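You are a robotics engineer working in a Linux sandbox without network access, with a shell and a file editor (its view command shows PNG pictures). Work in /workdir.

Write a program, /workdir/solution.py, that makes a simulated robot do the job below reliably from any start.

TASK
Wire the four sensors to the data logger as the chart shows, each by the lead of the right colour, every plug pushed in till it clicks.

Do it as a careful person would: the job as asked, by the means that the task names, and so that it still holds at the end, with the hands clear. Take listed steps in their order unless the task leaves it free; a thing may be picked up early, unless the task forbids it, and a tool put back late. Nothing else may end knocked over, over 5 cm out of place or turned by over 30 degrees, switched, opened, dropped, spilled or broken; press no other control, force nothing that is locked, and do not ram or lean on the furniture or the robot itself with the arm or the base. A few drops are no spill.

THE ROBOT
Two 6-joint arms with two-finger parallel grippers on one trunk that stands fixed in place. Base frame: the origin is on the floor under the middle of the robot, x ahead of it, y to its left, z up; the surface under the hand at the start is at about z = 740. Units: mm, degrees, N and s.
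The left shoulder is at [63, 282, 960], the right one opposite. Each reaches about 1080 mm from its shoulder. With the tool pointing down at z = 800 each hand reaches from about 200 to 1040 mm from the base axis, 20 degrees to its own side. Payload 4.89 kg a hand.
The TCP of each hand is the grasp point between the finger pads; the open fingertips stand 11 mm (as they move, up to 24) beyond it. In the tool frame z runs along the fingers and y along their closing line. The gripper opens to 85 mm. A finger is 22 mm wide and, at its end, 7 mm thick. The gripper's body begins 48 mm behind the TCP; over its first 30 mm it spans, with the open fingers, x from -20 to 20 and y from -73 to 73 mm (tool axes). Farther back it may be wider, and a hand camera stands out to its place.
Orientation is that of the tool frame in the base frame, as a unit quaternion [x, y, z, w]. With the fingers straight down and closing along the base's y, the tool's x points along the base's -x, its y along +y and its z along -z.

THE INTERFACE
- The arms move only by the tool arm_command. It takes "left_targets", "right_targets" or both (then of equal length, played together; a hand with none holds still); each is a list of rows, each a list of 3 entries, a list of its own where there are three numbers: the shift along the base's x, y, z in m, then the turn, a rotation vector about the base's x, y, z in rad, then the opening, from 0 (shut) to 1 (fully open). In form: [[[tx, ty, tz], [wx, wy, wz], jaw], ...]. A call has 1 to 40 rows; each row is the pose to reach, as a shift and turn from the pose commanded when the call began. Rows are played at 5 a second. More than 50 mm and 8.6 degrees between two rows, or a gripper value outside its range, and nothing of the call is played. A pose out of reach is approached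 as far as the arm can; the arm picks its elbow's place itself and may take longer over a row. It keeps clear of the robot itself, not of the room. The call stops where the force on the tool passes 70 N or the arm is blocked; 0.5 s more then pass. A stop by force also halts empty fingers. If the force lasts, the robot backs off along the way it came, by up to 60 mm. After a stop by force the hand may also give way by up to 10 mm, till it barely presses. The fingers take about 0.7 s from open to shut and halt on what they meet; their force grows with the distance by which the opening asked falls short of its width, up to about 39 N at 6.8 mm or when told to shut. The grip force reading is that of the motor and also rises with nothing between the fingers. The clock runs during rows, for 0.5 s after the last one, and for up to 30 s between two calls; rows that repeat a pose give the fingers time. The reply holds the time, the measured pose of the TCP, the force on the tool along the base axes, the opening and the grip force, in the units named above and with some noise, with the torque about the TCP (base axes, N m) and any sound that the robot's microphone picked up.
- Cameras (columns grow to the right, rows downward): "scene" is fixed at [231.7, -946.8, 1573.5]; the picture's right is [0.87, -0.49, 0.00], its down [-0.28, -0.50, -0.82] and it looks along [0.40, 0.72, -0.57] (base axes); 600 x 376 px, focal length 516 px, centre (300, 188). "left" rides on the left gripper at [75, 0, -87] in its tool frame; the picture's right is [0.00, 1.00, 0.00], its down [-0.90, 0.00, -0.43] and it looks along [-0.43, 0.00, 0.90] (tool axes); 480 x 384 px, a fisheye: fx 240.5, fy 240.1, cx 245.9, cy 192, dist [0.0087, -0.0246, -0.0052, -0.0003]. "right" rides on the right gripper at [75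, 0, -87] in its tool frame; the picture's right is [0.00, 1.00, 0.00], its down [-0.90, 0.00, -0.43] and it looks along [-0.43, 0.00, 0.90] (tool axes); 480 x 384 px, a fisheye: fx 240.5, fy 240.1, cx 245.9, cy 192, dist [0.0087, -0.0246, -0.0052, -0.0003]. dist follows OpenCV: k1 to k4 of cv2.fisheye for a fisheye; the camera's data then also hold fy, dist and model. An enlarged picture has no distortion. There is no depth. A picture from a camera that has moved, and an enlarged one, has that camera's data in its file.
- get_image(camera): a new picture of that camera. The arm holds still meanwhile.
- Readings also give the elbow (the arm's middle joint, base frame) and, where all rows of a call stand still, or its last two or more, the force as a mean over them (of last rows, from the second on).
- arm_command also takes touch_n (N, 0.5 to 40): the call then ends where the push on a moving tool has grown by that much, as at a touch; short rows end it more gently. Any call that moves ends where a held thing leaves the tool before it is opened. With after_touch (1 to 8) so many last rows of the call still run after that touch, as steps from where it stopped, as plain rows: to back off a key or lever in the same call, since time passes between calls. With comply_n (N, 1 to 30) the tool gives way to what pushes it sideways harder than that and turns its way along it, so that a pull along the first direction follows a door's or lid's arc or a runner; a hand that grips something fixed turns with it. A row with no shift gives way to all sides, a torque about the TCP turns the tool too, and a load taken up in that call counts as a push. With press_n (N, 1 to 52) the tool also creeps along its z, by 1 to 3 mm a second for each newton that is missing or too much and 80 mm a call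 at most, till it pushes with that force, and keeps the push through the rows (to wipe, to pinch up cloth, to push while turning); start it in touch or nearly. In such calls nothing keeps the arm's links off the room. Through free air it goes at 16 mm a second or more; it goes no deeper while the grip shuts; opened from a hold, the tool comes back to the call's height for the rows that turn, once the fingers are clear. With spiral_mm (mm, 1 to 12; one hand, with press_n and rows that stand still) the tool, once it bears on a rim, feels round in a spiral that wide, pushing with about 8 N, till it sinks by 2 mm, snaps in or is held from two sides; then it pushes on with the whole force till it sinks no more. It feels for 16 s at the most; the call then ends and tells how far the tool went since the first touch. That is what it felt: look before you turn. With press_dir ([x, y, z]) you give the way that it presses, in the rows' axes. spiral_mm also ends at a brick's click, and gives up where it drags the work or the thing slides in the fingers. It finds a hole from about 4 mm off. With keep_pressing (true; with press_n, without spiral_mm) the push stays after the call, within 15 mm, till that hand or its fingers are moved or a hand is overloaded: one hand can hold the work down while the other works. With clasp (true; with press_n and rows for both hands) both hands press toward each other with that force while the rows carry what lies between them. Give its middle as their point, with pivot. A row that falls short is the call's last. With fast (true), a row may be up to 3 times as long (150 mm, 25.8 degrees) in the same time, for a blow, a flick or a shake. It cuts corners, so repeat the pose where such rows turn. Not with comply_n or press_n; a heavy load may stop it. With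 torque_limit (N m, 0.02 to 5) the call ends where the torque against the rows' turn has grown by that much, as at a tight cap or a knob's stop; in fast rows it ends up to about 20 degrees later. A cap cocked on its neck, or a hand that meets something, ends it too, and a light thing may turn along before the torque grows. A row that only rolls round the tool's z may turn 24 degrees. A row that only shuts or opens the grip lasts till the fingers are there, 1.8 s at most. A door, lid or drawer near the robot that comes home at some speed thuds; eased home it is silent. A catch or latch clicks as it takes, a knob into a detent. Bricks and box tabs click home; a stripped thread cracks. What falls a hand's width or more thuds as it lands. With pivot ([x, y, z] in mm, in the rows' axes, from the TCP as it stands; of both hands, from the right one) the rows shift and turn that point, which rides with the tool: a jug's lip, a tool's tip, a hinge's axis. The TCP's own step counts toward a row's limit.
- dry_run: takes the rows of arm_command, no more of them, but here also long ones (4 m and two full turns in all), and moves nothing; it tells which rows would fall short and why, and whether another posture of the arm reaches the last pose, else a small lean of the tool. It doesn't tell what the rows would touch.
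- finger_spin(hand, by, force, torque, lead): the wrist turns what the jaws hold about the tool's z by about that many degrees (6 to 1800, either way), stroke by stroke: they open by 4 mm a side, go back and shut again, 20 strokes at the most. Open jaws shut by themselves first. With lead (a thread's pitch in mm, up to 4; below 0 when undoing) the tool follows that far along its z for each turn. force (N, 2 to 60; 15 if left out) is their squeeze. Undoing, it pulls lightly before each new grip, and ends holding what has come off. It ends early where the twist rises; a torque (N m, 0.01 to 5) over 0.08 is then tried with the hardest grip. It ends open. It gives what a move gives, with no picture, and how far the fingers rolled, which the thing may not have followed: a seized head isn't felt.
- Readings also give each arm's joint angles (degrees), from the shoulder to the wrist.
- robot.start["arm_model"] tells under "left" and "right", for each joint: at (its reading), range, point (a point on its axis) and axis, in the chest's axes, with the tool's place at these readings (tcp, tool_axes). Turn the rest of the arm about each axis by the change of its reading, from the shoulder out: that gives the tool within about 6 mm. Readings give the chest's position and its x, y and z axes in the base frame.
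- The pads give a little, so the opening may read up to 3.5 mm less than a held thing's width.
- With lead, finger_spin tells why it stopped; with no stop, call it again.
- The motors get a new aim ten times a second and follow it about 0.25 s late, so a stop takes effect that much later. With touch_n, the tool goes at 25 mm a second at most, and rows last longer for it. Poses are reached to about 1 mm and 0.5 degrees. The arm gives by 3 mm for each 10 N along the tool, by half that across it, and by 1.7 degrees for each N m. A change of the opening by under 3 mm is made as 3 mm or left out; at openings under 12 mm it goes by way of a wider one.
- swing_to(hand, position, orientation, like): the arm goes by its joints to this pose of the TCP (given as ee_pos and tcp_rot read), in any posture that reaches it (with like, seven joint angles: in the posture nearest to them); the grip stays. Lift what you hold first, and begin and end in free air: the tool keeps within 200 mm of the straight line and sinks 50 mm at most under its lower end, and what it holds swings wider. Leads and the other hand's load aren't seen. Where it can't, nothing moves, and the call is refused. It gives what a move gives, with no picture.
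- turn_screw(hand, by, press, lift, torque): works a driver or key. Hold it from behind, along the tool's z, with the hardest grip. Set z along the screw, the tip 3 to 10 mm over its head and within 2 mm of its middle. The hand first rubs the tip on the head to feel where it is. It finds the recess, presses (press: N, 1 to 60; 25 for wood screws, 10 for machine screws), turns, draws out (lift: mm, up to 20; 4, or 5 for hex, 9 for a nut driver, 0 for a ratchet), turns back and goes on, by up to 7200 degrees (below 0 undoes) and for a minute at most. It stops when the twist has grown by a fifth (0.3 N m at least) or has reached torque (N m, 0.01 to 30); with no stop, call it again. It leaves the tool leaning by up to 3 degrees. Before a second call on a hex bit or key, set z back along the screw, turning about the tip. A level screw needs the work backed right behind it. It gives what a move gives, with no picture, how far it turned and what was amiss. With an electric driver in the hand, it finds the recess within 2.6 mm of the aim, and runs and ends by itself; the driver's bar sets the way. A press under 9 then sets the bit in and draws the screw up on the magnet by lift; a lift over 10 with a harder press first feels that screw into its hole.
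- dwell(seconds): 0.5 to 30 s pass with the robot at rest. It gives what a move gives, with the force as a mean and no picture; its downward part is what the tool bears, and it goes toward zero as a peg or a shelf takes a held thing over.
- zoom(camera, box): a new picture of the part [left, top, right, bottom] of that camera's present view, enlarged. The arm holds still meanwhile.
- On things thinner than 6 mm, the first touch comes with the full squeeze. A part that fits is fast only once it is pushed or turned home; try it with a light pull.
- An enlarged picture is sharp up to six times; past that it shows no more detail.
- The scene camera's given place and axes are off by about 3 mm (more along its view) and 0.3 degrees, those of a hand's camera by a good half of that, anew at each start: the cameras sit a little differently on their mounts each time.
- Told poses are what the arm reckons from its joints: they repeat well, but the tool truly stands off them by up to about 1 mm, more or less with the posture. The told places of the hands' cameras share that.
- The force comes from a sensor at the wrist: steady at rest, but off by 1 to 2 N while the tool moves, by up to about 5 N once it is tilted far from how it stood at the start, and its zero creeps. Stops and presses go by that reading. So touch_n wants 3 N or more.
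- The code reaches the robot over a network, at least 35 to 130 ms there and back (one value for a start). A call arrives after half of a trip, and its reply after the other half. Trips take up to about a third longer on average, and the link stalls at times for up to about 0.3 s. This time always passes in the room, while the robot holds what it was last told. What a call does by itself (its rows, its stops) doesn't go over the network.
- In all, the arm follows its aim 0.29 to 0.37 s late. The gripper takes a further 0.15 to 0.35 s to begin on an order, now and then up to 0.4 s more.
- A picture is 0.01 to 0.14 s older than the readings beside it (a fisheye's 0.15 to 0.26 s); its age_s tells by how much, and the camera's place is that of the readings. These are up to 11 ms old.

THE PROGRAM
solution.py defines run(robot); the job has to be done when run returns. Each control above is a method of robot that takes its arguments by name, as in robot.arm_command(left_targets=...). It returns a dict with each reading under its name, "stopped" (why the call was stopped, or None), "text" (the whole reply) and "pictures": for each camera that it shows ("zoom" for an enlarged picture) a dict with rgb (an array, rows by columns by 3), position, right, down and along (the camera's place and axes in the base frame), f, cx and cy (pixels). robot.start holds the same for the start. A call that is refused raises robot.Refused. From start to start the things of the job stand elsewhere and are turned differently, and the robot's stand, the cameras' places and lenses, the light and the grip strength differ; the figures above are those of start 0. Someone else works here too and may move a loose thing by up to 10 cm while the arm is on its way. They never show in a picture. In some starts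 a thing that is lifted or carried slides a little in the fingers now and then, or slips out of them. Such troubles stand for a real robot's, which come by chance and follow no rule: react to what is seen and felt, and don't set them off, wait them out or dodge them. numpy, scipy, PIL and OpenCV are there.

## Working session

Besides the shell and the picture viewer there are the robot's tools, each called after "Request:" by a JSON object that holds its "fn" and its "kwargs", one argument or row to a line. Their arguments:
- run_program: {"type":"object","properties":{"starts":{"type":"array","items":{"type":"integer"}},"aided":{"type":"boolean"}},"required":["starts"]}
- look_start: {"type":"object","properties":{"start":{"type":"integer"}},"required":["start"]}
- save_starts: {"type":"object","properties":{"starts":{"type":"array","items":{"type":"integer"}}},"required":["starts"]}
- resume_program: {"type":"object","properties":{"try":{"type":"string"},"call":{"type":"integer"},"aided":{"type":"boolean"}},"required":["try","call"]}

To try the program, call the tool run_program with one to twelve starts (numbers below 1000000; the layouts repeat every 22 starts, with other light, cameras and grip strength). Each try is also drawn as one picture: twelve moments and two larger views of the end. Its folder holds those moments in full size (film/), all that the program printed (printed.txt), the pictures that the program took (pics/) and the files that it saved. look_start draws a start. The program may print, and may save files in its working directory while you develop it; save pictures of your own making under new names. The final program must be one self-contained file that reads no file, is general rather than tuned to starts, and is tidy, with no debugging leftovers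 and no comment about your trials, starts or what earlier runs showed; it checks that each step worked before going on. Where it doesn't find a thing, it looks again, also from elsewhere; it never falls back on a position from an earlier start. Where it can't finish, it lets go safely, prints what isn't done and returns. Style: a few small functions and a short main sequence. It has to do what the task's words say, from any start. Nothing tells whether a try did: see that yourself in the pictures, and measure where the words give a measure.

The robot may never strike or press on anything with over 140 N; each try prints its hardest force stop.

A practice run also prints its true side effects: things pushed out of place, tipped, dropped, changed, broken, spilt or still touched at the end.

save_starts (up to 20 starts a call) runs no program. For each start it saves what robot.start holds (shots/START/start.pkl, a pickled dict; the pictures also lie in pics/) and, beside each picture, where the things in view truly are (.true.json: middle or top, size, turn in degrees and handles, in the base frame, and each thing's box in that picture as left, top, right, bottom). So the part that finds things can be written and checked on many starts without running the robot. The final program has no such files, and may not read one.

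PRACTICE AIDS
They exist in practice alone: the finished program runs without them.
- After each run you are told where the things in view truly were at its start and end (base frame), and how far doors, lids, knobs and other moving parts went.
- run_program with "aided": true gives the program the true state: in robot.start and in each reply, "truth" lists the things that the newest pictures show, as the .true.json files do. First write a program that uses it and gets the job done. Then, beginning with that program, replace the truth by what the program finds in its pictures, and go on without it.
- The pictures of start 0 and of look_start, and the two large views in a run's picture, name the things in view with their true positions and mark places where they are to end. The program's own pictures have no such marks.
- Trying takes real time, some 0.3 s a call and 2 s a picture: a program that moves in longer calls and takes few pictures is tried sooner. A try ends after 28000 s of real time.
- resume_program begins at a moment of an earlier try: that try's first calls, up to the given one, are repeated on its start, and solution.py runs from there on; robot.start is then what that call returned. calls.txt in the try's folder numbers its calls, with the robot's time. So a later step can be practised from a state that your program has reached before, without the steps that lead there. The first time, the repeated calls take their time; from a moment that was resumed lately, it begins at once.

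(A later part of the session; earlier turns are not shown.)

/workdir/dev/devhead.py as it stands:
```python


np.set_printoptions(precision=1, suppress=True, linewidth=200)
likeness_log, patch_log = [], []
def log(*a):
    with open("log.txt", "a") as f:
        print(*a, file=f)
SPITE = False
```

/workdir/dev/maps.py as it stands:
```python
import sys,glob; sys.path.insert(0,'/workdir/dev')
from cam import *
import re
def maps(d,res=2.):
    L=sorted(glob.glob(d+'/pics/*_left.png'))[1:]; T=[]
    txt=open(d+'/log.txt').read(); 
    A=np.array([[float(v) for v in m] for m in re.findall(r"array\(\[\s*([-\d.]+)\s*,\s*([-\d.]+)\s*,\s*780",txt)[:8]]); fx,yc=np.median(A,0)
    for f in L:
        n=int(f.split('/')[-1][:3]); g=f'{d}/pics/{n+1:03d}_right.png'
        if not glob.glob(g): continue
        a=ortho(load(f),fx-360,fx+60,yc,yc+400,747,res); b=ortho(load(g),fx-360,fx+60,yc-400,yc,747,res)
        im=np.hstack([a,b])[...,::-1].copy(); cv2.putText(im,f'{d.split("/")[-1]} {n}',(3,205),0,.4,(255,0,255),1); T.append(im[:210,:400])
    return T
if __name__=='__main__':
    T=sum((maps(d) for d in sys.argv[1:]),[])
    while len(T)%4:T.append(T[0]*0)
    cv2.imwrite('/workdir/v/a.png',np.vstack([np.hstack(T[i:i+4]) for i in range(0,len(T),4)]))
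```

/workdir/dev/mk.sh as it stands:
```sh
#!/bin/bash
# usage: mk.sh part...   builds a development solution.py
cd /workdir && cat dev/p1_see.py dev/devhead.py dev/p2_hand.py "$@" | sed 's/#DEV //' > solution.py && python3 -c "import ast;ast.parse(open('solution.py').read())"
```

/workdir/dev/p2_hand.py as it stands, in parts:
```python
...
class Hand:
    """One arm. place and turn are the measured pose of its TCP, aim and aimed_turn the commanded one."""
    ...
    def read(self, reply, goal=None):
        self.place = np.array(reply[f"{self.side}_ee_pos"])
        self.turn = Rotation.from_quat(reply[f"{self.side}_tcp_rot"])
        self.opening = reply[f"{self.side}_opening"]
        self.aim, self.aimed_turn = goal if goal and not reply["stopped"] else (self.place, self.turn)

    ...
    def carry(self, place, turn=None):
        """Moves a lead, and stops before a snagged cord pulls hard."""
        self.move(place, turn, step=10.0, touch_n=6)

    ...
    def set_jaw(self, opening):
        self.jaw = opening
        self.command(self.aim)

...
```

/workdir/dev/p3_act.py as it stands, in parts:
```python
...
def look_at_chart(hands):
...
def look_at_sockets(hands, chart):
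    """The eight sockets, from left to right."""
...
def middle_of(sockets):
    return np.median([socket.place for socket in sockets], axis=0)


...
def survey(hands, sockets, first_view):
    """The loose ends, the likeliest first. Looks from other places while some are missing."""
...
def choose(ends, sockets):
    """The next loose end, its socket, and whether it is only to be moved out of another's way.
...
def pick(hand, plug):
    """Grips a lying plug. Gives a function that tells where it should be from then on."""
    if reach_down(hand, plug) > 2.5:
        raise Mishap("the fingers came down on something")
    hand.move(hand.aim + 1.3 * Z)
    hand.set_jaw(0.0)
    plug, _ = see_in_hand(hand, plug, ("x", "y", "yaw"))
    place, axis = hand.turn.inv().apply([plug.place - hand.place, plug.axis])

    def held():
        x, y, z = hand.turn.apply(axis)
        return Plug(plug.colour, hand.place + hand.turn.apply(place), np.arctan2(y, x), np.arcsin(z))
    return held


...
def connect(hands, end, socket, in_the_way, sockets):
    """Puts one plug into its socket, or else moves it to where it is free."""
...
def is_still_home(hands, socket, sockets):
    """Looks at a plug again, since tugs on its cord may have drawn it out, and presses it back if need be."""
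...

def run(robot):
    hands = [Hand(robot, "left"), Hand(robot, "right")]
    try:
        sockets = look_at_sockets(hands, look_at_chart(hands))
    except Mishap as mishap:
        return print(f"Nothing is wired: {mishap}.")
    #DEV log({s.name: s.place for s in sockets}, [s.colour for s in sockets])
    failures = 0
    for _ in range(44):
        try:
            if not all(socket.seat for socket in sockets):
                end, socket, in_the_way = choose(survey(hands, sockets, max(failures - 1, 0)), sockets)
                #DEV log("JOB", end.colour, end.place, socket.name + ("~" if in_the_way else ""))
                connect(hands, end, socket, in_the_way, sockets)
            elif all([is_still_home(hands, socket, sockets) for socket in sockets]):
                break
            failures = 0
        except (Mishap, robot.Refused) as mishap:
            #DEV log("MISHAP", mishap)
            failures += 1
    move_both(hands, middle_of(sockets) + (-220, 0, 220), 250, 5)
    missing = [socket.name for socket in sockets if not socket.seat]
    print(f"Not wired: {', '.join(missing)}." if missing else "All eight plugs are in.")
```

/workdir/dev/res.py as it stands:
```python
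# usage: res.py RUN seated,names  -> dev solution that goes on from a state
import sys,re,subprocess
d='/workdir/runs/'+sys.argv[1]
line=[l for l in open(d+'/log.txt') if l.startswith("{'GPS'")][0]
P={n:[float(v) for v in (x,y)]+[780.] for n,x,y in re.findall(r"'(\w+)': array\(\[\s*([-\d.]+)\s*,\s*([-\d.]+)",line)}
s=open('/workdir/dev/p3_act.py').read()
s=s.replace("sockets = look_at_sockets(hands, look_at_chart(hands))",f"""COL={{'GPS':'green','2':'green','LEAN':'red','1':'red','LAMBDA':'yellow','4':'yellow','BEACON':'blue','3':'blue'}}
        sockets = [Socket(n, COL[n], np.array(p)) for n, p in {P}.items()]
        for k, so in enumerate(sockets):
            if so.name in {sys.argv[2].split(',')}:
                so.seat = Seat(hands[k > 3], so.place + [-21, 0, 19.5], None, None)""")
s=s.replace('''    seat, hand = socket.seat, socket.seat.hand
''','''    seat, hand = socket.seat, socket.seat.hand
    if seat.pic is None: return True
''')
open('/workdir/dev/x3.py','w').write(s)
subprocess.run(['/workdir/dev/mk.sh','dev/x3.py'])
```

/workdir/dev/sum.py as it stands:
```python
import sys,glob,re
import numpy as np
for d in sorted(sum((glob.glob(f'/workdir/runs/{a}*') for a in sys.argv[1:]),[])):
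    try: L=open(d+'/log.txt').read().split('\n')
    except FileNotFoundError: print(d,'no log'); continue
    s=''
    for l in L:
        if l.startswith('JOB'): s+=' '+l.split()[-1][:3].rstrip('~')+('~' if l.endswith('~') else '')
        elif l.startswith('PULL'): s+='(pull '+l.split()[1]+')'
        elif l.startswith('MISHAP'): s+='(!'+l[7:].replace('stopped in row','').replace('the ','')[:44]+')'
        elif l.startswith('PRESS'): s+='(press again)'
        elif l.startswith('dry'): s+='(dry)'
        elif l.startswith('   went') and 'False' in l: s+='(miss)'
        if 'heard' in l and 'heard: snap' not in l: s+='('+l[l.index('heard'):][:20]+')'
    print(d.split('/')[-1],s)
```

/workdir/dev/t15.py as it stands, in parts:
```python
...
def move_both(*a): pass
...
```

```bash
cd /workdir && python3 dev/sum.py 015; grep -n "JOB\|PULL\|MISHAP\|seen\|cost" runs/015_start11/log.txt | head -40; grep -n "both" runs/013_start14/log.txt | head -50; sed -n 1,12p runs/013_start14/calls.txt
```

```text
015_start11  4(pull cord) 4
4:   seen 1 yellow [806.8  52.1 747. ] -7 0.67 130 [(np.int64(40), 'green'), (np.int64(100), 'red'), (np.int64(120), 'red')]
5:   cost 4 harm 0 far 0.79 wait 0 crowd 130
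6:JOB yellow [806.8  52.1 747. ] 4
14:PULL cord [629.7  10.8 747. ] 51 lag 195.0 to [ 568.  -131.5  753. ]
26:   seen 0 yellow [687.5  10.9 747. ] 50 0.67 90 []
27:   cost 4 harm 0 far 1.11 wait 0 crowd 90
28:JOB yellow [687.5  10.9 747. ] 4
1:both 2.2 [ 779.4  170.5 1140.4] [ 780.3 -169.9 1140.3] 
2:both 4.5 [689.8 189.8 900.2] [ 689.7 -190.   900. ] 
4:both 7.4 [667.  239.9 950.2] [ 666.5 -139.9  949.9] 
36:both 45.5 [666.8 239.8 949.8] [ 667.3 -140.9  949.3] 
62:both 76.9 [666.5 239.7 950. ] [ 667.2 -140.   948.8] 
93:both 113.8 [667.3 238.9 950. ] [ 666.9 -140.1  948.9] 
123:both 154.2 [667.7 239.6 949.5] [ 667.4 -140.4  949.3] 
152:both 192.0 [668.3 238.4 949.4] [ 668.4 -140.6  949.6] 
174:both 225.1 [668.4 238.6 949.6] [ 667.4 -140.5  949.5] 
194:both 250.3 [668.2 240.4 948.1] [ 667.5 -139.8  949.7] 
216:both 281.6 [667.1 240.2 950.1] [ 667.3 -139.2  949.4] 
238:both 313.2 [667.3 239.3 949.8] [ 667.2 -139.7  949. ] 
255:both 332.1 [667.6 238.9 949.4] [ 667.4 -140.3  949.9] 
272:both 351.4 [732.  248.5 909.4] [733.  -50.9 909.7] 
294:both 382.4 [667.3 240.  949.5] [ 667.3 -140.2  949.5] 
322:both 421.4 [668.8 240.4 949.7] [ 667.5 -140.4  949.5] 
338:both 439.1 [668.2 239.8 949.9] [ 668.1 -139.9  949.5] 
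358:both 464.5 [732.8 249.8 909.8] [732.3 -50.  909.3] 
374:both 482.0 [583.3 169.4 949.4] [ 581.8 -169.7  948.5] 
394:both 507.2 [703.9 389.9 950. ] [ 702.4 -289.9  948.6] 
411:both 527.0 [722.9 149.3 899.9] [ 721.6 -150.1  898.4] 
429:both 545.5 [668.2 239.8 949.5] [ 666.2 -140.   947.8] 
450:both 582.0 [668.2 240.  949. ] [ 668.2 -140.3  949.8] 
466:both 599.8 [668.1 239.4 948.7] [ 668.4 -140.1  949.8] 
483:both 618.2 [733.4 250.  908.4] [733.2 -50.3 909.7] 
500:both 635.5 [583.  169.4 948.8] [ 583.5 -170.8  949.5] 
516:both 654.4 [703.  389.8 949. ] [ 703.1 -290.9  949.7] 
534:both 673.4 [722.9 149.5 899.2] [ 722.5 -150.6  900. ] 
552:both 692.1 [668.1 238.5 949.3] [ 668.4 -139.3  949.6] 
569:both 710.6 [733.1 248.9 909.3] [733.8 -50.3 909.8] 
585:both 727.8 [582.5 168.9 949.5] [ 582.5 -170.2  949.8] 
602:both 748.9 [703.1 388.9 949.5] [ 702.8 -289.9  949.7] 
619:both 766.7 [723.5 148.8 898.5] [ 722.8 -149.8  899.7] 
639:both 785.3 [668.  238.2 948.9] [ 667.5 -140.4  949.6] 
656:both 804.4 [613.5 298.1 999.5] [ 613.1 -200.4  999.7] 
1 2.2 s arm_command
2 2.2 s zoom
3 4.5 s arm_command
4 4.6 s zoom
5 4.6 s zoom
6 4.7 s zoom
7 4.8 s zoom
8 7.4 s arm_command
9 7.4 s get_image
10 8.3 s get_image
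11 12.5 s arm_command
12 12.6 s dry_run
```

```bash
cd /workdir && grep -n " 250.3 s\| 599.8 s\| 618.2 s" runs/013_start14/calls.txt; python3 dev/sum.py 013 | grep start14; python3 dev/res.py 013_start14 GPS,LEAN,LAMBDA,BEACON; grep -n "JOB\|seated" runs/013_start14/log.txt | head -60
```

```text
151:151 250.3 s arm_command
362:362 599.8 s arm_command
374:374 618.2 s arm_command
375:375 618.2 s get_image
013_start14  LAM LEA(pull cord) LEA GPS BEA 4(pull cord) 1(pull body)(! 2 (left hand): force on tool changed by as ) 1(pull body) 1(pull body) 4(pull body)(!fingers came down on something) 4(pull body)(!fingers came down on something) 1(pull body) 1 2(pull cord)(!fingers came down on something) 4(pull cord)(! 2 (right hand): force on tool changed by as) 2(pull cord)(!fingers came down on something) 2(pull cord)(heard: pop)(! 2 (left hand): force on tool changed by as ) 2(pull cord)(!fingers came down on something) 2(pull cord)(!fingers came down on something) 4(pull cord) 4(pull body)(!fingers came down on something) 4(pull body)(!fingers came down on something) 4(pull body)(!fingers came down on something) 4(pull body)(!fingers came down on something) 4(pull body)(!fingers came down on something) 4(pull body)(!fingers came down on something) 4(pull body)(!fingers came down on something) 4(pull body)(!fingers came down on something) 4(pull body)(!fingers came down on something) 4(pull body)(!fingers came down on something) 4(pull body)(!fingers came down on something) 4(pull body)(!fingers came down on something)
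13:JOB yellow [669.6 -95.5 747. ] LAMBDA
35:   seated LAMBDA [-1.11, 0.67, 0.0] -0.9 0.89 True 
45:JOB red [793.2 235.  747. ] LEAN
70:JOB red [734.2 222.1 747. ] LEAN
92:   seated LEAN [-1.63, 0.51, 0.0] 0.0 0.79 True 
100:JOB green [689.9 280.2 747. ] GPS
122:   seated GPS [-0.72, -0.03, 0.0] 1.4 0.9 True 
129:JOB blue [ 775.7 -335.8  747. ] BEACON
151:   seated BEACON [-1.38, 0.26, 0.0] 0.3 0.89 True 
157:JOB yellow [807.6  51.5 747. ] 4
179:JOB red [713.9  12.  747. ] 1
199:JOB red [713.8  10.2 747. ] 1
221:JOB red [727.2  41.3 747. ] 1
243:JOB yellow [761.2 139.  747. ] 4
260:JOB yellow [761.  139.8 747. ] 4
277:JOB red [732.  106.3 747. ] 1
299:JOB red [705.4  64.  747. ] 1
321:   seated 1 [-0.93, 0.33, 0.0] -0.1 0.89 True 
326:JOB green [817.6 144.6 747. ] 2
342:JOB yellow [814.1 128.5 747. ] 4
362:JOB green [813.7 149.3 747. ] 2
378:JOB green [810.1 148.1 747. ] 2
399:JOB green [802.  155.4 747. ] 2
417:JOB green [801.5 152.9 747. ] 2
433:JOB yellow [805.4 135.1 747. ] 4
454:JOB yellow [734.   66.5 747. ] 4
471:JOB yellow [733.9  67.6 747. ] 4
488:JOB yellow [735.2  69.6 747. ] 4
504:JOB yellow [734.1  67.2 747. ] 4
522:JOB yellow [734.4  65.2 747. ] 4
540:JOB yellow [735.2  68.1 747. ] 4
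557:JOB yellow [734.7  67.4 747. ] 4
573:JOB yellow [736.1  69.9 747. ] 4
590:JOB yellow [735.5  67.5 747. ] 4
607:JOB yellow [735.4  65.3 747. ] 4
627:JOB yellow [736.2  68.  747. ] 4
644:JOB yellow [735.8  67.4 747. ] 4
```

Request:
{"fn": "resume_program", "kwargs": {
  "try": "013_start14",
  "call": 151
}}

```text
start 14: the program ran to its end; ended at 648 s after 214 calls; force stops 0; side effects: none; picture: runs/016_start14/film.png
truly, at the start (base frame, mm): green lead middle [641.0, 191.0, 744.0]; green plug middle [749.0, 303.0, 747.0], turned -69.0 degrees; green plug middle [790.0, 171.0, 747.0], turned -72.0 degrees; red lead middle [642.0, 251.0, 744.0]; red plug middle [795.0, 239.0, 747.0], turned -121.0 degrees; red plug middle [723.0, 119.0, 747.0], turned -124.0 degrees; yellow lead middle [608.0, 48.0, 744.0]; yellow plug middle [758.0, 17.0, 747.0], turned -129.0 degrees; yellow plug middle [669.0, -92.0, 747.0], turned -129.0 degrees; blue lead middle [624.0, -310.0, 743.0]; blue plug middle [731.0, -201.0, 747.0], turned -72.0 degrees; blue plug middle [776.0, -333.0, 747.0], turned -71.0 degrees
truly, at the end (base frame, mm): green lead middle [701.0, 205.0, 763.0]; green plug middle [818.0, 349.0, 780.0], turned -88.0 degrees; green plug middle [819.0, 70.0, 780.0], turned -90.0 degrees; red lead middle [684.0, 161.0, 758.0]; red plug middle [819.0, 230.0, 779.0], turned -90.0 degrees; red plug middle [819.0, 110.0, 780.0], turned -90.0 degrees; yellow lead middle [692.0, -44.0, 757.0]; yellow plug middle [819.0, -10.0, 780.0], turned -90.0 degrees; yellow plug middle [819.0, -130.0, 780.0], turned -90.0 degrees; blue lead middle [697.0, -112.0, 760.0]; blue plug middle [819.0, 30.0, 780.0], turned -90.0 degrees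; blue plug middle [819.0, -250.0, 780.0], turned -90.0 degrees
All eight plugs are in.
```

```bash
cd /workdir && python3 dev/sum.py 016; grep -n "JOB\|PULL\|MISHAP\|seated\|PRESS" runs/016_start14/log.txt | head -60; python3 dev/maps.py runs/016_start14
```

```text
016_start14  1(pull cord) 4(pull cord) 4(pull body)(!fingers came down on something) 4(pull cord) 2~(pull body) 2~(pull cord) 4(pull cord) 4 3 1 2
11:JOB red [713.7  10.5 747. ] 1
15:PULL cord [599.  143.3 747. ] -50 lag 183.0 to [550.  264.3 753.9]
35:JOB yellow [728.6 167.2 747. ] 4
39:PULL cord [611.4 119.2 747. ] 56 lag 135.0 to [530.1  -6.5 747.2]
59:JOB yellow [686.   89.1 747. ] 4
63:PULL body [687.4  91.3 747. ] 21 to [688.2 -28.9 740. ]
70:MISHAP the fingers came down on something
80:JOB yellow [686.4  88.5 747. ] 4
84:PULL cord [565.8  23.2 747. ] 61 lag 147.0 to [ 511.3 -119.2  749.9]
104:JOB green [674.3 -23.1 747. ] 2~
108:PULL body [673.3 -23.4 747. ] -23 to [679.8 162.9 740. ]
130:JOB green [679.8 166.4 747. ] 2~
134:PULL cord [647.6 155.4 747. ] 21 lag 39.0 to [597.3 135.7 747. ]
154:JOB yellow [593.7   9.9 747. ] 4
158:PULL cord [531.6 -75.8 747. ] 62 lag 111.0 to [ 479.7 -185.9  747.8]
178:JOB yellow [532.6 -60.3 747. ] 4
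203:   seated 4 [-1.22, 0.95, 0.0] -0.3 0.82 True 
211:JOB blue [ 731.4 -201.2  747. ] 3
233:   seated 3 [-0.88, 0.49, 0.0] 0.1 0.8 True 
239:JOB red [621.1  -5.7 747. ] 1
261:   seated 1 [-0.43, 0.15, 0.0] 0.0 0.91 True 
265:JOB green [676.3 194.4 747. ] 2
287:   seated 2 [-0.57, 0.18, 0.0] 0.3 0.89 True 
289:   seated 1 [0.04, -0.06, 0.0] 0.2 0.89 True again
291:   seated 2 [0.08, 0.06, 0.0] -0.2 0.9 True again
294:   seated 3 [0.02, 0.02, 0.0] 0.2 0.79 True again
296:   seated 4 [0.05, -0.13, 0.0] 0.1 0.81 True again
```

View /workdir/v/a.png

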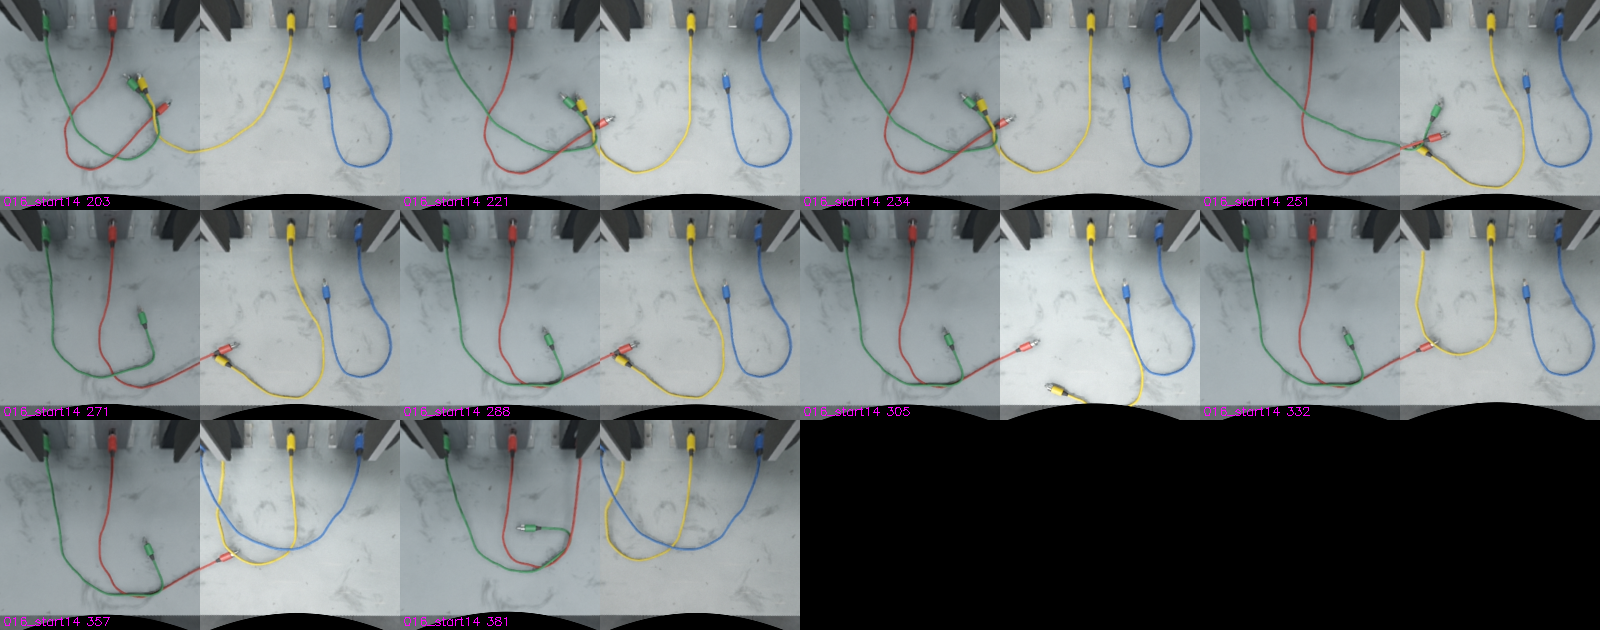

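```bash
cd /workdir && python3 - <<'EOF'
p='dev/p3_act.py'
s=open(p).read()
s=s.replace('''    hand.set_jaw(0.0)
    hand.carry(hand.aim + 10 * Z)
''','''    hand.set_jaw(0.0)
    #DEV log("   holds", hand.opening)
    hand.carry(hand.aim + 10 * Z)
''')
old=s[s.index("def run(robot):"):]
new='''def wire(hands, sockets):
    """Plugs in one end after the other. True once a last look has found every plug home."""
    failures = 0
    for _ in range(60):
        seated = [socket for socket in sockets if socket.seat]
        try:
            if seated == sockets or failures % 4 == 3:
                if all([is_still_home(hands, socket, sockets) for socket in seated]) and seated == sockets:
                    return True
            if not all(socket.seat for socket in sockets):
                end, socket, in_the_way = choose(survey(hands, sockets, max(failures - 1, 0)), sockets)
                #DEV log("JOB", end.colour, end.place, socket.name + ("~" if in_the_way else ""))
                connect(hands, end, socket, in_the_way, sockets)
            failures = 0
        except (Mishap, hands[0].robot.Refused) as mishap:
            #DEV log("MISHAP", mishap)
            failures += 1
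    return False


def run(robot):
    hands = [Hand(robot, "left"), Hand(robot, "right")]
    try:
        sockets = look_at_sockets(hands, look_at_chart(hands))
    except (Mishap, robot.Refused) as mishap:
        return print(f"Nothing is wired: {mishap}.")
    #DEV log({s.name: s.place for s in sockets}, [s.colour for s in sockets])
    done = wire(hands, sockets)
    move_both(hands, middle_of(sockets) + (-220, 0, 220), 250, 5)
    missing = ", ".join(socket.name for socket in sockets if not socket.seat)
    print("All eight plugs are in." if done else f"Not wired: {missing}." if missing else "Not every plug is sure to be home.")
'''
s=s.replace(old,new)
open(p,'w').write(s)
EOF
dev/mk.sh dev/p3_act.py
```

```text
(no output)
```

Request:
{"fn": "run_program", "kwargs": {
  "starts": [11,14,16,17,18,19,20,21]
}}

```text
start 11: the program ran to its end; ended at 375 s after 209 calls; force stops 0; side effects: none; picture: runs/017_start11/film.png
truly, at the start (base frame, mm): green lead middle [634.0, 348.0, 743.0]; green plug middle [786.0, 330.0, 747.0], turned -124.0 degrees; green plug middle [708.0, 213.0, 747.0], turned -124.0 degrees; red lead middle [607.0, -9.0, 744.0]; red plug middle [639.0, 127.0, 747.0], turned -48.0 degrees; red plug middle [774.0, 36.0, 747.0], turned -61.0 degrees; yellow lead middle [599.0, -33.0, 743.0]; yellow plug middle [755.0, -44.0, 747.0], turned -123.0 degrees; yellow plug middle [679.0, -163.0, 747.0], turned -121.0 degrees; blue lead middle [585.0, -279.0, 743.0]; blue plug middle [728.0, -224.0, 747.0], turned -96.0 degrees; blue plug middle [713.0, -363.0, 747.0], turned -96.0 degrees
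truly, at the end (base frame, mm): green lead middle [697.0, 160.0, 759.0]; green plug middle [819.0, 300.0, 780.0], turned -90.0 degrees; green plug middle [819.0, 20.0, 780.0], turned -90.0 degrees; red lead middle [704.0, 66.0, 759.0]; red plug middle [819.0, 180.0, 780.0], turned -90.0 degrees; red plug middle [819.0, 60.0, 780.0], turned -90.0 degrees; yellow lead middle [688.0, -98.0, 757.0]; yellow plug middle [819.0, -60.0, 780.0], turned -90.0 degrees; yellow plug middle [819.0, -180.0, 780.0], turned -90.0 degrees; blue lead middle [697.0, -158.0, 761.0]; blue plug middle [819.0, -20.0, 780.0], turned -90.0 degrees; blue plug middle [819.0, -300.0, 780.0], turned -90.0 degrees
All eight plugs are in.

start 14: the program ran to its end; ended at 2319 s after 1184 calls; force stops 0; side effects: none; picture: runs/017_start14/film.png
truly, at the start (base frame, mm): green lead middle [641.0, 191.0, 744.0]; green plug middle [749.0, 303.0, 747.0], turned -69.0 degrees; green plug middle [790.0, 171.0, 747.0], turned -72.0 degrees; red lead middle [642.0, 251.0, 744.0]; red plug middle [795.0, 239.0, 747.0], turned -121.0 degrees; red plug middle [723.0, 119.0, 747.0], turned -124.0 degrees; yellow lead middle [608.0, 48.0, 744.0]; yellow plug middle [758.0, 17.0, 747.0], turned -129.0 degrees; yellow plug middle [669.0, -92.0, 747.0], turned -129.0 degrees; blue lead middle [624.0, -310.0, 743.0]; blue plug middle [731.0, -201.0, 747.0], turned -72.0 degrees; blue plug middle [776.0, -333.0, 747.0], turned -71.0 degrees
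truly, at the end (base frame, mm): green lead middle [708.0, 189.0, 761.0]; green plug middle [819.0, 350.0, 780.0], turned -90.0 degrees; green plug middle [819.0, 70.0, 780.0], turned -90.0 degrees; red lead middle [685.0, 180.0, 757.0]; red plug middle [819.0, 230.0, 780.0], turned -90.0 degrees; red plug middle [819.0, 110.0, 780.0], turned -90.0 degrees; yellow lead middle [741.0, -269.0, 762.0]; yellow plug middle [723.0, -373.0, 747.0], turned -27.0 degrees; yellow plug middle [819.0, -130.0, 780.0], turned -89.0 degrees; blue lead middle [840.0, -333.0, 752.0]; blue plug middle [746.0, -283.0, 747.0], turned 39.0 degrees; blue plug middle [819.0, -251.0, 780.0], turned -89.0 degrees
Not wired: 3, 4.

start 16: the program ran to its end; ended at 441 s after 248 calls; force stops 0; side effects: none; picture: runs/017_start16/film.png
truly, at the start (base frame, mm): green lead middle [682.0, 351.0, 743.0]; green plug middle [828.0, 410.0, 747.0], turned -91.0 degrees; green plug middle [809.0, 281.0, 747.0], turned -91.0 degrees; red lead middle [663.0, 222.0, 745.0]; red plug middle [811.0, 186.0, 747.0], turned -126.0 degrees; red plug middle [732.0, 87.0, 747.0], turned -130.0 degrees; yellow lead middle [673.0, 90.0, 744.0]; yellow plug middle [819.0, 116.0, 747.0], turned -109.0 degrees; yellow plug middle [787.0, -21.0, 747.0], turned -111.0 degrees; blue lead middle [710.0, -229.0, 743.0]; blue plug middle [838.0, -145.0, 747.0], turned -84.0 degrees; blue plug middle [853.0, -284.0, 747.0], turned -84.0 degrees
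truly, at the end (base frame, mm): green lead middle [747.0, 211.0, 762.0]; green plug middle [869.0, 350.0, 780.0], turned -90.0 degrees; green plug middle [869.0, 70.0, 780.0], turned -90.0 degrees; red lead middle [735.0, 174.0, 757.0]; red plug middle [869.0, 230.0, 780.0], turned -90.0 degrees; red plug middle [869.0, 110.0, 780.0], turned -90.0 degrees; yellow lead middle [735.0, -73.0, 757.0]; yellow plug middle [869.0, -10.0, 780.0], turned -90.0 degrees; yellow plug middle [869.0, -130.0, 780.0], turned -90.0 degrees; blue lead middle [747.0, -111.0, 762.0]; blue plug middle [869.0, 30.0, 780.0], turned -90.0 degrees; blue plug middle [869.0, -250.0, 780.0], turned -90.0 degrees
All eight plugs are in.

start 17: the program ran to its end; ended at 606 s after 370 calls; force stops 0; side effects: none; picture: runs/017_start17/film.png
truly, at the start (base frame, mm): green lead middle [581.0, 192.0, 742.0]; green plug middle [697.0, 292.0, 747.0], turned -76.0 degrees; green plug middle [730.0, 156.0, 747.0], turned -76.0 degrees; red lead middle [634.0, -116.0, 743.0]; red plug middle [723.0, -4.0, 747.0], turned -73.0 degrees; red plug middle [799.0, -130.0, 747.0], turned -69.0 degrees; yellow lead middle [618.0, -140.0, 744.0]; yellow plug middle [755.0, -76.0, 747.0], turned -88.0 degrees; yellow plug middle [754.0, -202.0, 747.0], turned -90.0 degrees; blue lead middle [653.0, -312.0, 743.0]; blue plug middle [801.0, -274.0, 747.0], turned -103.0 degrees; blue plug middle [771.0, -410.0, 747.0], turned -103.0 degrees
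truly, at the end (base frame, mm): green lead middle [754.0, 94.0, 764.0]; green plug middle [869.0, 250.0, 780.0], turned -90.0 degrees; green plug middle [869.0, -30.0, 780.0], turned -90.0 degrees; red lead middle [741.0, 39.0, 758.0]; red plug middle [869.0, 130.0, 780.0], turned -90.0 degrees; red plug middle [869.0, 10.0, 780.0], turned -90.0 degrees; yellow lead middle [746.0, -129.0, 758.0]; yellow plug middle [869.0, -110.0, 780.0], turned -90.0 degrees; yellow plug middle [869.0, -230.0, 779.0], turned -90.0 degrees; blue lead middle [753.0, -192.0, 759.0]; blue plug middle [868.0, -70.0, 779.0], turned -90.0 degrees; blue plug middle [869.0, -350.0, 780.0], turned -90.0 degrees
All eight plugs are in.

start 18: the program ran to its end; ended at 358 s after 214 calls; force stops 0; side effects: none; picture: runs/017_start18/film.png
truly, at the start (base frame, mm): green lead middle [649.0, 129.0, 743.0]; green plug middle [749.0, 245.0, 747.0], turned -68.0 degrees; green plug middle [801.0, 115.0, 747.0], turned -68.0 degrees; red lead middle [577.0, 74.0, 744.0]; red plug middle [704.0, 160.0, 747.0], turned -82.0 degrees; red plug middle [721.0, 22.0, 747.0], turned -83.0 degrees; yellow lead middle [637.0, -110.0, 743.0]; yellow plug middle [771.0, -43.0, 747.0], turned -88.0 degrees; yellow plug middle [776.0, -183.0, 747.0], turned -88.0 degrees; blue lead middle [505.0, -259.0, 739.0]; blue plug middle [644.0, -195.0, 747.0], turned -93.0 degrees; blue plug middle [638.0, -335.0, 747.0], turned -93.0 degrees
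truly, at the end (base frame, mm): green lead middle [698.0, 161.0, 759.0]; green plug middle [819.0, 300.0, 780.0], turned -90.0 degrees; green plug middle [819.0, 20.0, 780.0], turned -90.0 degrees; red lead middle [684.0, 116.0, 757.0]; red plug middle [819.0, 180.0, 780.0], turned -90.0 degrees; red plug middle [819.0, 60.0, 780.0], turned -90.0 degrees; yellow lead middle [685.0, -107.0, 757.0]; yellow plug middle [819.0, -60.0, 780.0], turned -90.0 degrees; yellow plug middle [819.0, -180.0, 780.0], turned -90.0 degrees; blue lead middle [697.0, -161.0, 761.0]; blue plug middle [819.0, -20.0, 780.0], turned -90.0 degrees; blue plug middle [819.0, -300.0, 780.0], turned -90.0 degrees
All eight plugs are in.

start 19: the program ran to its end; ended at 494 s after 293 calls; force stops 0; side effects: none; picture: runs/017_start19/film.png
truly, at the start (base frame, mm): green lead middle [534.0, 171.0, 742.0]; green plug middle [660.0, 258.0, 747.0], turned -82.0 degrees; green plug middle [678.0, 119.0, 747.0], turned -82.0 degrees; red lead middle [642.0, -100.0, 743.0]; red plug middle [777.0, -32.0, 747.0], turned -89.0 degrees; red plug middle [780.0, -172.0, 747.0], turned -88.0 degrees; yellow lead middle [611.0, -218.0, 745.0]; yellow plug middle [737.0, -133.0, 747.0], turned -87.0 degrees; yellow plug middle [756.0, -273.0, 747.0], turned -82.0 degrees; blue lead middle [555.0, -341.0, 743.0]; blue plug middle [640.0, -213.0, 747.0], turned -59.0 degrees; blue plug middle [708.0, -335.0, 747.0], turned -60.0 degrees
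truly, at the end (base frame, mm): green lead middle [703.0, 47.0, 759.0]; green plug middle [819.0, 200.0, 780.0], turned -89.0 degrees; green plug middle [819.0, -80.0, 779.0], turned -90.0 degrees; red lead middle [698.0, -24.0, 757.0]; red plug middle [819.0, 80.0, 780.0], turned -89.0 degrees; red plug middle [819.0, -40.0, 779.0], turned -90.0 degrees; yellow lead middle [685.0, -212.0, 758.0]; yellow plug middle [819.0, -160.0, 780.0], turned -90.0 degrees; yellow plug middle [819.0, -280.0, 780.0], turned -90.0 degrees; blue lead middle [697.0, -260.0, 759.0]; blue plug middle [819.0, -120.0, 780.0], turned -90.0 degrees; blue plug middle [819.0, -400.0, 780.0], turned -90.0 degrees
All eight plugs are in.

start 20: the program ran to its end; ended at 398 s after 229 calls; force stops 0; side effects: none; picture: runs/017_start20/film.png
truly, at the start (base frame, mm): green lead middle [688.0, 73.0, 743.0]; green plug middle [788.0, 184.0, 747.0], turned -67.0 degrees; green plug middle [844.0, 56.0, 747.0], turned -66.0 degrees; red lead middle [603.0, -77.0, 744.0]; red plug middle [733.0, 3.0, 747.0], turned -85.0 degrees; red plug middle [745.0, -136.0, 747.0], turned -88.0 degrees; yellow lead middle [643.0, -169.0, 743.0]; yellow plug middle [745.0, -54.0, 747.0], turned -69.0 degrees; yellow plug middle [795.0, -185.0, 747.0], turned -69.0 degrees; blue lead middle [679.0, -407.0, 743.0]; blue plug middle [799.0, -310.0, 747.0], turned -78.0 degrees; blue plug middle [827.0, -448.0, 747.0], turned -78.0 degrees
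truly, at the end (base frame, mm): green lead middle [748.0, 114.0, 759.0]; green plug middle [869.0, 250.0, 780.0], turned -90.0 degrees; green plug middle [869.0, -30.0, 780.0], turned -90.0 degrees; red lead middle [734.0, 69.0, 758.0]; red plug middle [869.0, 130.0, 780.0], turned -90.0 degrees; red plug middle [869.0, 10.0, 780.0], turned -90.0 degrees; yellow lead middle [735.0, -173.0, 757.0]; yellow plug middle [869.0, -110.0, 780.0], turned -90.0 degrees; yellow plug middle [869.0, -230.0, 780.0], turned -90.0 degrees; blue lead middle [747.0, -208.0, 761.0]; blue plug middle [869.0, -70.0, 780.0], turned -90.0 degrees; blue plug middle [869.0, -350.0, 780.0], turned -90.0 degrees
All eight plugs are in.

start 21: the program ran to its end; ended at 406 s after 235 calls; force stops 0; side effects: none; picture: runs/017_start21/film.png
truly, at the start (base frame, mm): green lead middle [537.0, 179.0, 743.0]; green plug middle [622.0, 307.0, 747.0], turned -60.0 degrees; green plug middle [691.0, 185.0, 747.0], turned -61.0 degrees; red lead middle [650.0, 150.0, 743.0]; red plug middle [785.0, 222.0, 747.0], turned -89.0 degrees; red plug middle [787.0, 82.0, 747.0], turned -89.0 degrees; yellow lead middle [628.0, 7.0, 744.0]; yellow plug middle [713.0, 161.0, 747.0], turned -45.0 degrees; yellow plug middle [767.0, 1.0, 747.0], turned -61.0 degrees; blue lead middle [506.0, -174.0, 739.0]; blue plug middle [600.0, -52.0, 747.0], turned -66.0 degrees; blue plug middle [659.0, -180.0, 747.0], turned -65.0 degrees
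truly, at the end (base frame, mm): green lead middle [697.0, 211.0, 761.0]; green plug middle [819.0, 350.0, 780.0], turned -90.0 degrees; green plug middle [819.0, 70.0, 780.0], turned -90.0 degrees; red lead middle [684.0, 167.0, 757.0]; red plug middle [819.0, 230.0, 780.0], turned -90.0 degrees; red plug middle [819.0, 110.0, 780.0], turned -90.0 degrees; yellow lead middle [685.0, -60.0, 757.0]; yellow plug middle [819.0, -10.0, 780.0], turned -90.0 degrees; yellow plug middle [819.0, -130.0, 780.0], turned -90.0 degrees; blue lead middle [697.0, -111.0, 761.0]; blue plug middle [819.0, 30.0, 780.0], turned -90.0 degrees; blue plug middle [819.0, -250.0, 780.0], turned -90.0 degrees
All eight plugs are in.
```

```bash
cd /workdir; python3 dev/sum.py 017; cat dev/maps.py; ls runs/017_start14/pics | wc -l
```

```text
017_start11  GPS 4 BEA LAM 3 1 LEA 2
017_start14  GPS LAM LEA(pull cord) LEA BEA 4(pull cord) 4~(pull cord) 2~(pull cord) 2~(pull body) 4(miss)(miss)(!plug did not click) 1(pull cord) 4(miss)(miss)(!plug did not click) 1(pull body)(!fingers came down on something) 1(pull cord) 4(miss)(miss)(!plug did not click) 4(pull cord) 4(pull cord) 1(pull cord) 1(pull body)(!fingers came down on something) 1(pull body)(!fingers came down on something) 1(pull cord) 4(pull cord) 4(miss)(miss)(!plug did not click) 4(miss)(miss)(!plug did not click) 4(!plug has slid in fingers)(press again) 1(pull cord) 4(pull cord) 4(!plug has slid in fingers) 1(pull cord) 4(!fingers do not hold plug alone) 4(!fingers do not hold plug alone) 4(pull cord) 1(pull cord) 4(!fingers do not hold plug alone) 4(!fingers do not hold plug alone) 4(!fingers do not hold plug alone)(press again) 4(pull body) 1(pull cord) 4(pull cord) 4(pull cord) 3(pull cord) 3(pull body)(! 8 (right hand): force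 on tool changed by as) 4(pull cord) 4(!fingers do not hold plug alone) 1(!plug has slid in fingers) 1 2 4(!fingers do not hold plug alone) 4(!fingers do not hold plug alone) 4(pull cord)(! 17 (right hand): force on tool changed by a)(press again)(press again) 4(pull body) 4(!fingers do not hold plug alone) 4(!fingers do not hold plug alone) 4(!fingers do not hold plug alone)(press again) 3(pull body) 4(pull cord)(! 14 (right hand): force on tool changed by a) 4(pull cord) 4(pull cord) 4(pull body) 4(pull cord)
017_start16  BEA GPS LEA LAM~(pull body) 3~(pull body) LAM 4 1 2 3
017_start17  BEA GPS LEA 1 LAM 2 4(pull body)(! 9 (right hand): force on tool changed by as)(heard: pop) 4 3 2(pull body)(! 10 (left hand): force on tool changed by as) 2(pull body)(! 2 (left hand): held thing left tool; comman) 2(pull cord) 2(pull cord) 2(press again)(press again)
017_start18  4 1 GPS LEA 2 BEA LAM 3
017_start19  LAM LEA BEA GPS 1 2 4(pull body)(! 9 (right hand): force on tool changed by as) 4(!fingers came down on something) 4(pull cord) 4 3(press again)(press again)
017_start20  LAM GPS LEA 1 4 2 3 BEA(pull cord) BEA
017_start21  BEA GPS LAM~(pull body) 1 4 LEA 2 LAM 3
import sys,glob; sys.path.insert(0,'/workdir/dev')
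from cam import *
import re
def maps(d,res=2.):
    L=sorted(glob.glob(d+'/pics/*_left.png'))[1:]; T=[]
    txt=open(d+'/log.txt').read(); 
    A=np.array([[float(v) for v in m] for m in re.findall(r"array\(\[\s*([-\d.]+)\s*,\s*([-\d.]+)\s*,\s*780",txt)[:8]]); fx,yc=np.median(A,0)
    for f in L:
        n=int(f.split('/')[-1][:3]); g=f'{d}/pics/{n+1:03d}_right.png'
        if not glob.glob(g): continue
        a=ortho(load(f),fx-360,fx+60,yc,yc+400,747,res); b=ortho(load(g),fx-360,fx+60,yc-400,yc,747,res)
        im=np.hstack([a,b])[...,::-1].copy(); cv2.putText(im,f'{d.split("/")[-1]} {n}',(3,205),0,.4,(255,0,255),1); T.append(im[:210,:400])
    return T
if __name__=='__main__':
    T=sum((maps(d) for d in sys.argv[1:]),[])
    while len(T)%4:T.append(T[0]*0)
    cv2.imwrite('/workdir/v/a.png',np.vstack([np.hstack(T[i:i+4]) for i in range(0,len(T),4)]))
540
```

```bash
cd /workdir && cat > dev/maps2.py <<'EOF'
import sys; sys.path.insert(0,'/workdir/dev')
from maps import *
T=maps(sys.argv[1])[int(sys.argv[2]):int(sys.argv[3])]
while len(T)%4:T.append(T[0]*0)
cv2.imwrite('/workdir/v/a.png',np.vstack([np.hstack(T[i:i+4]) for i in range(0,len(T),4)]))
EOF
python3 dev/maps2.py runs/017_start14 0 20; grep -n "JOB\|PULL\|MISHAP" runs/017_start14/log.txt | head -50
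```

```text
21:JOB green [747.7 300.7 747. ] GPS
59:JOB yellow [669.5 -95.4 747. ] LAMBDA
95:JOB red [793.2 235.8 747. ] LEAN
99:PULL cord [764.5 253.9 747. ] -34 lag 39.0 to [719.9 284.4 747. ]
124:JOB red [754.5 257.1 747. ] LEAN
158:JOB blue [ 775.6 -335.7  747. ] BEACON
190:JOB yellow [780.6  51.  747. ] 4
194:PULL cord [760.6  78.2 747. ] -57 lag 39.0 to [731.  123.4 747. ]
215:JOB yellow [778.9 100.3 747. ] 4~
219:PULL cord [642.3 119.5 747. ] 49 lag 159.0 to [551.  -19.3 749.6]
240:JOB green [695.5 104.  747. ] 2~
244:PULL cord [607.2  66.1 747. ] -80 lag 135.0 to [580.6 213.7 747. ]
265:JOB green [695.6 170.  747. ] 2~
269:PULL body [696.7 169.6 747. ] 18 to [647.2 284.  740. ]
292:JOB yellow [705.5 239.  747. ] 4
320:MISHAP the plug did not click
330:JOB red [728.8  52.1 747. ] 1
334:PULL cord [666.4 104.3 747. ] -30 lag 87.0 to [578.3 155.6 747. ]
355:JOB yellow [612.8 235.8 747. ] 4
383:MISHAP the plug did not click
393:JOB red [678.6  25.8 747. ] 1
397:PULL body [677.5  26.6 747. ] -52 to [678.7 123.8 740. ]
404:MISHAP the fingers came down on something
414:JOB red [678.9  25.7 747. ] 1
418:PULL cord [561.2 212.5 747. ] -104 lag 231.0 to [640.4 344.8 754.1]
439:JOB yellow [643.2 244.9 747. ] 4
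467:MISHAP the plug did not click
477:JOB yellow [653.5 241.3 747. ] 4
481:PULL cord [651.5 178.  747. ] 44 lag 75.0 to [586.4 115.8 747. ]
502:JOB yellow [614.5 184.4 747. ] 4
506:PULL cord [563.1  25.6 747. ] 89 lag 183.0 to [ 558.9 -144.3  747. ]
527:JOB red [634.4 -53.8 747. ] 1
531:PULL cord [575.4 156.6 747. ] -93 lag 231.0 to [616.3 309.3 752.7]
552:JOB red [643.4  72.6 747. ] 1
556:PULL body [643.5  75.1 747. ] -80 to [686.7 130.6 740. ]
563:MISHAP the fingers came down on something
573:JOB red [642.9  73.  747. ] 1
577:PULL body [642.8  75.4 747. ] -79 to [686.7 131.  740. ]
584:MISHAP the fingers came down on something
594:JOB red [643.2  77.  747. ] 1
598:PULL cord [604.1 187.3 747. ] -62 lag 123.0 to [538.6 308.7 747. ]
619:JOB yellow [595.1 260.7 747. ] 4
623:PULL cord [596.9  64.8 747. ] 110 lag 207.0 to [655.4 -94.7 747. ]
644:JOB yellow [680.6 113.1 747. ] 4
672:MISHAP the plug did not click
682:JOB yellow [684.8 114.1 747. ] 4
710:MISHAP the plug did not click
720:JOB yellow [705.2 127.9 747. ] 4
740:MISHAP the plug has slid in the fingers
770:JOB red [704.2  12.  747. ] 1
```

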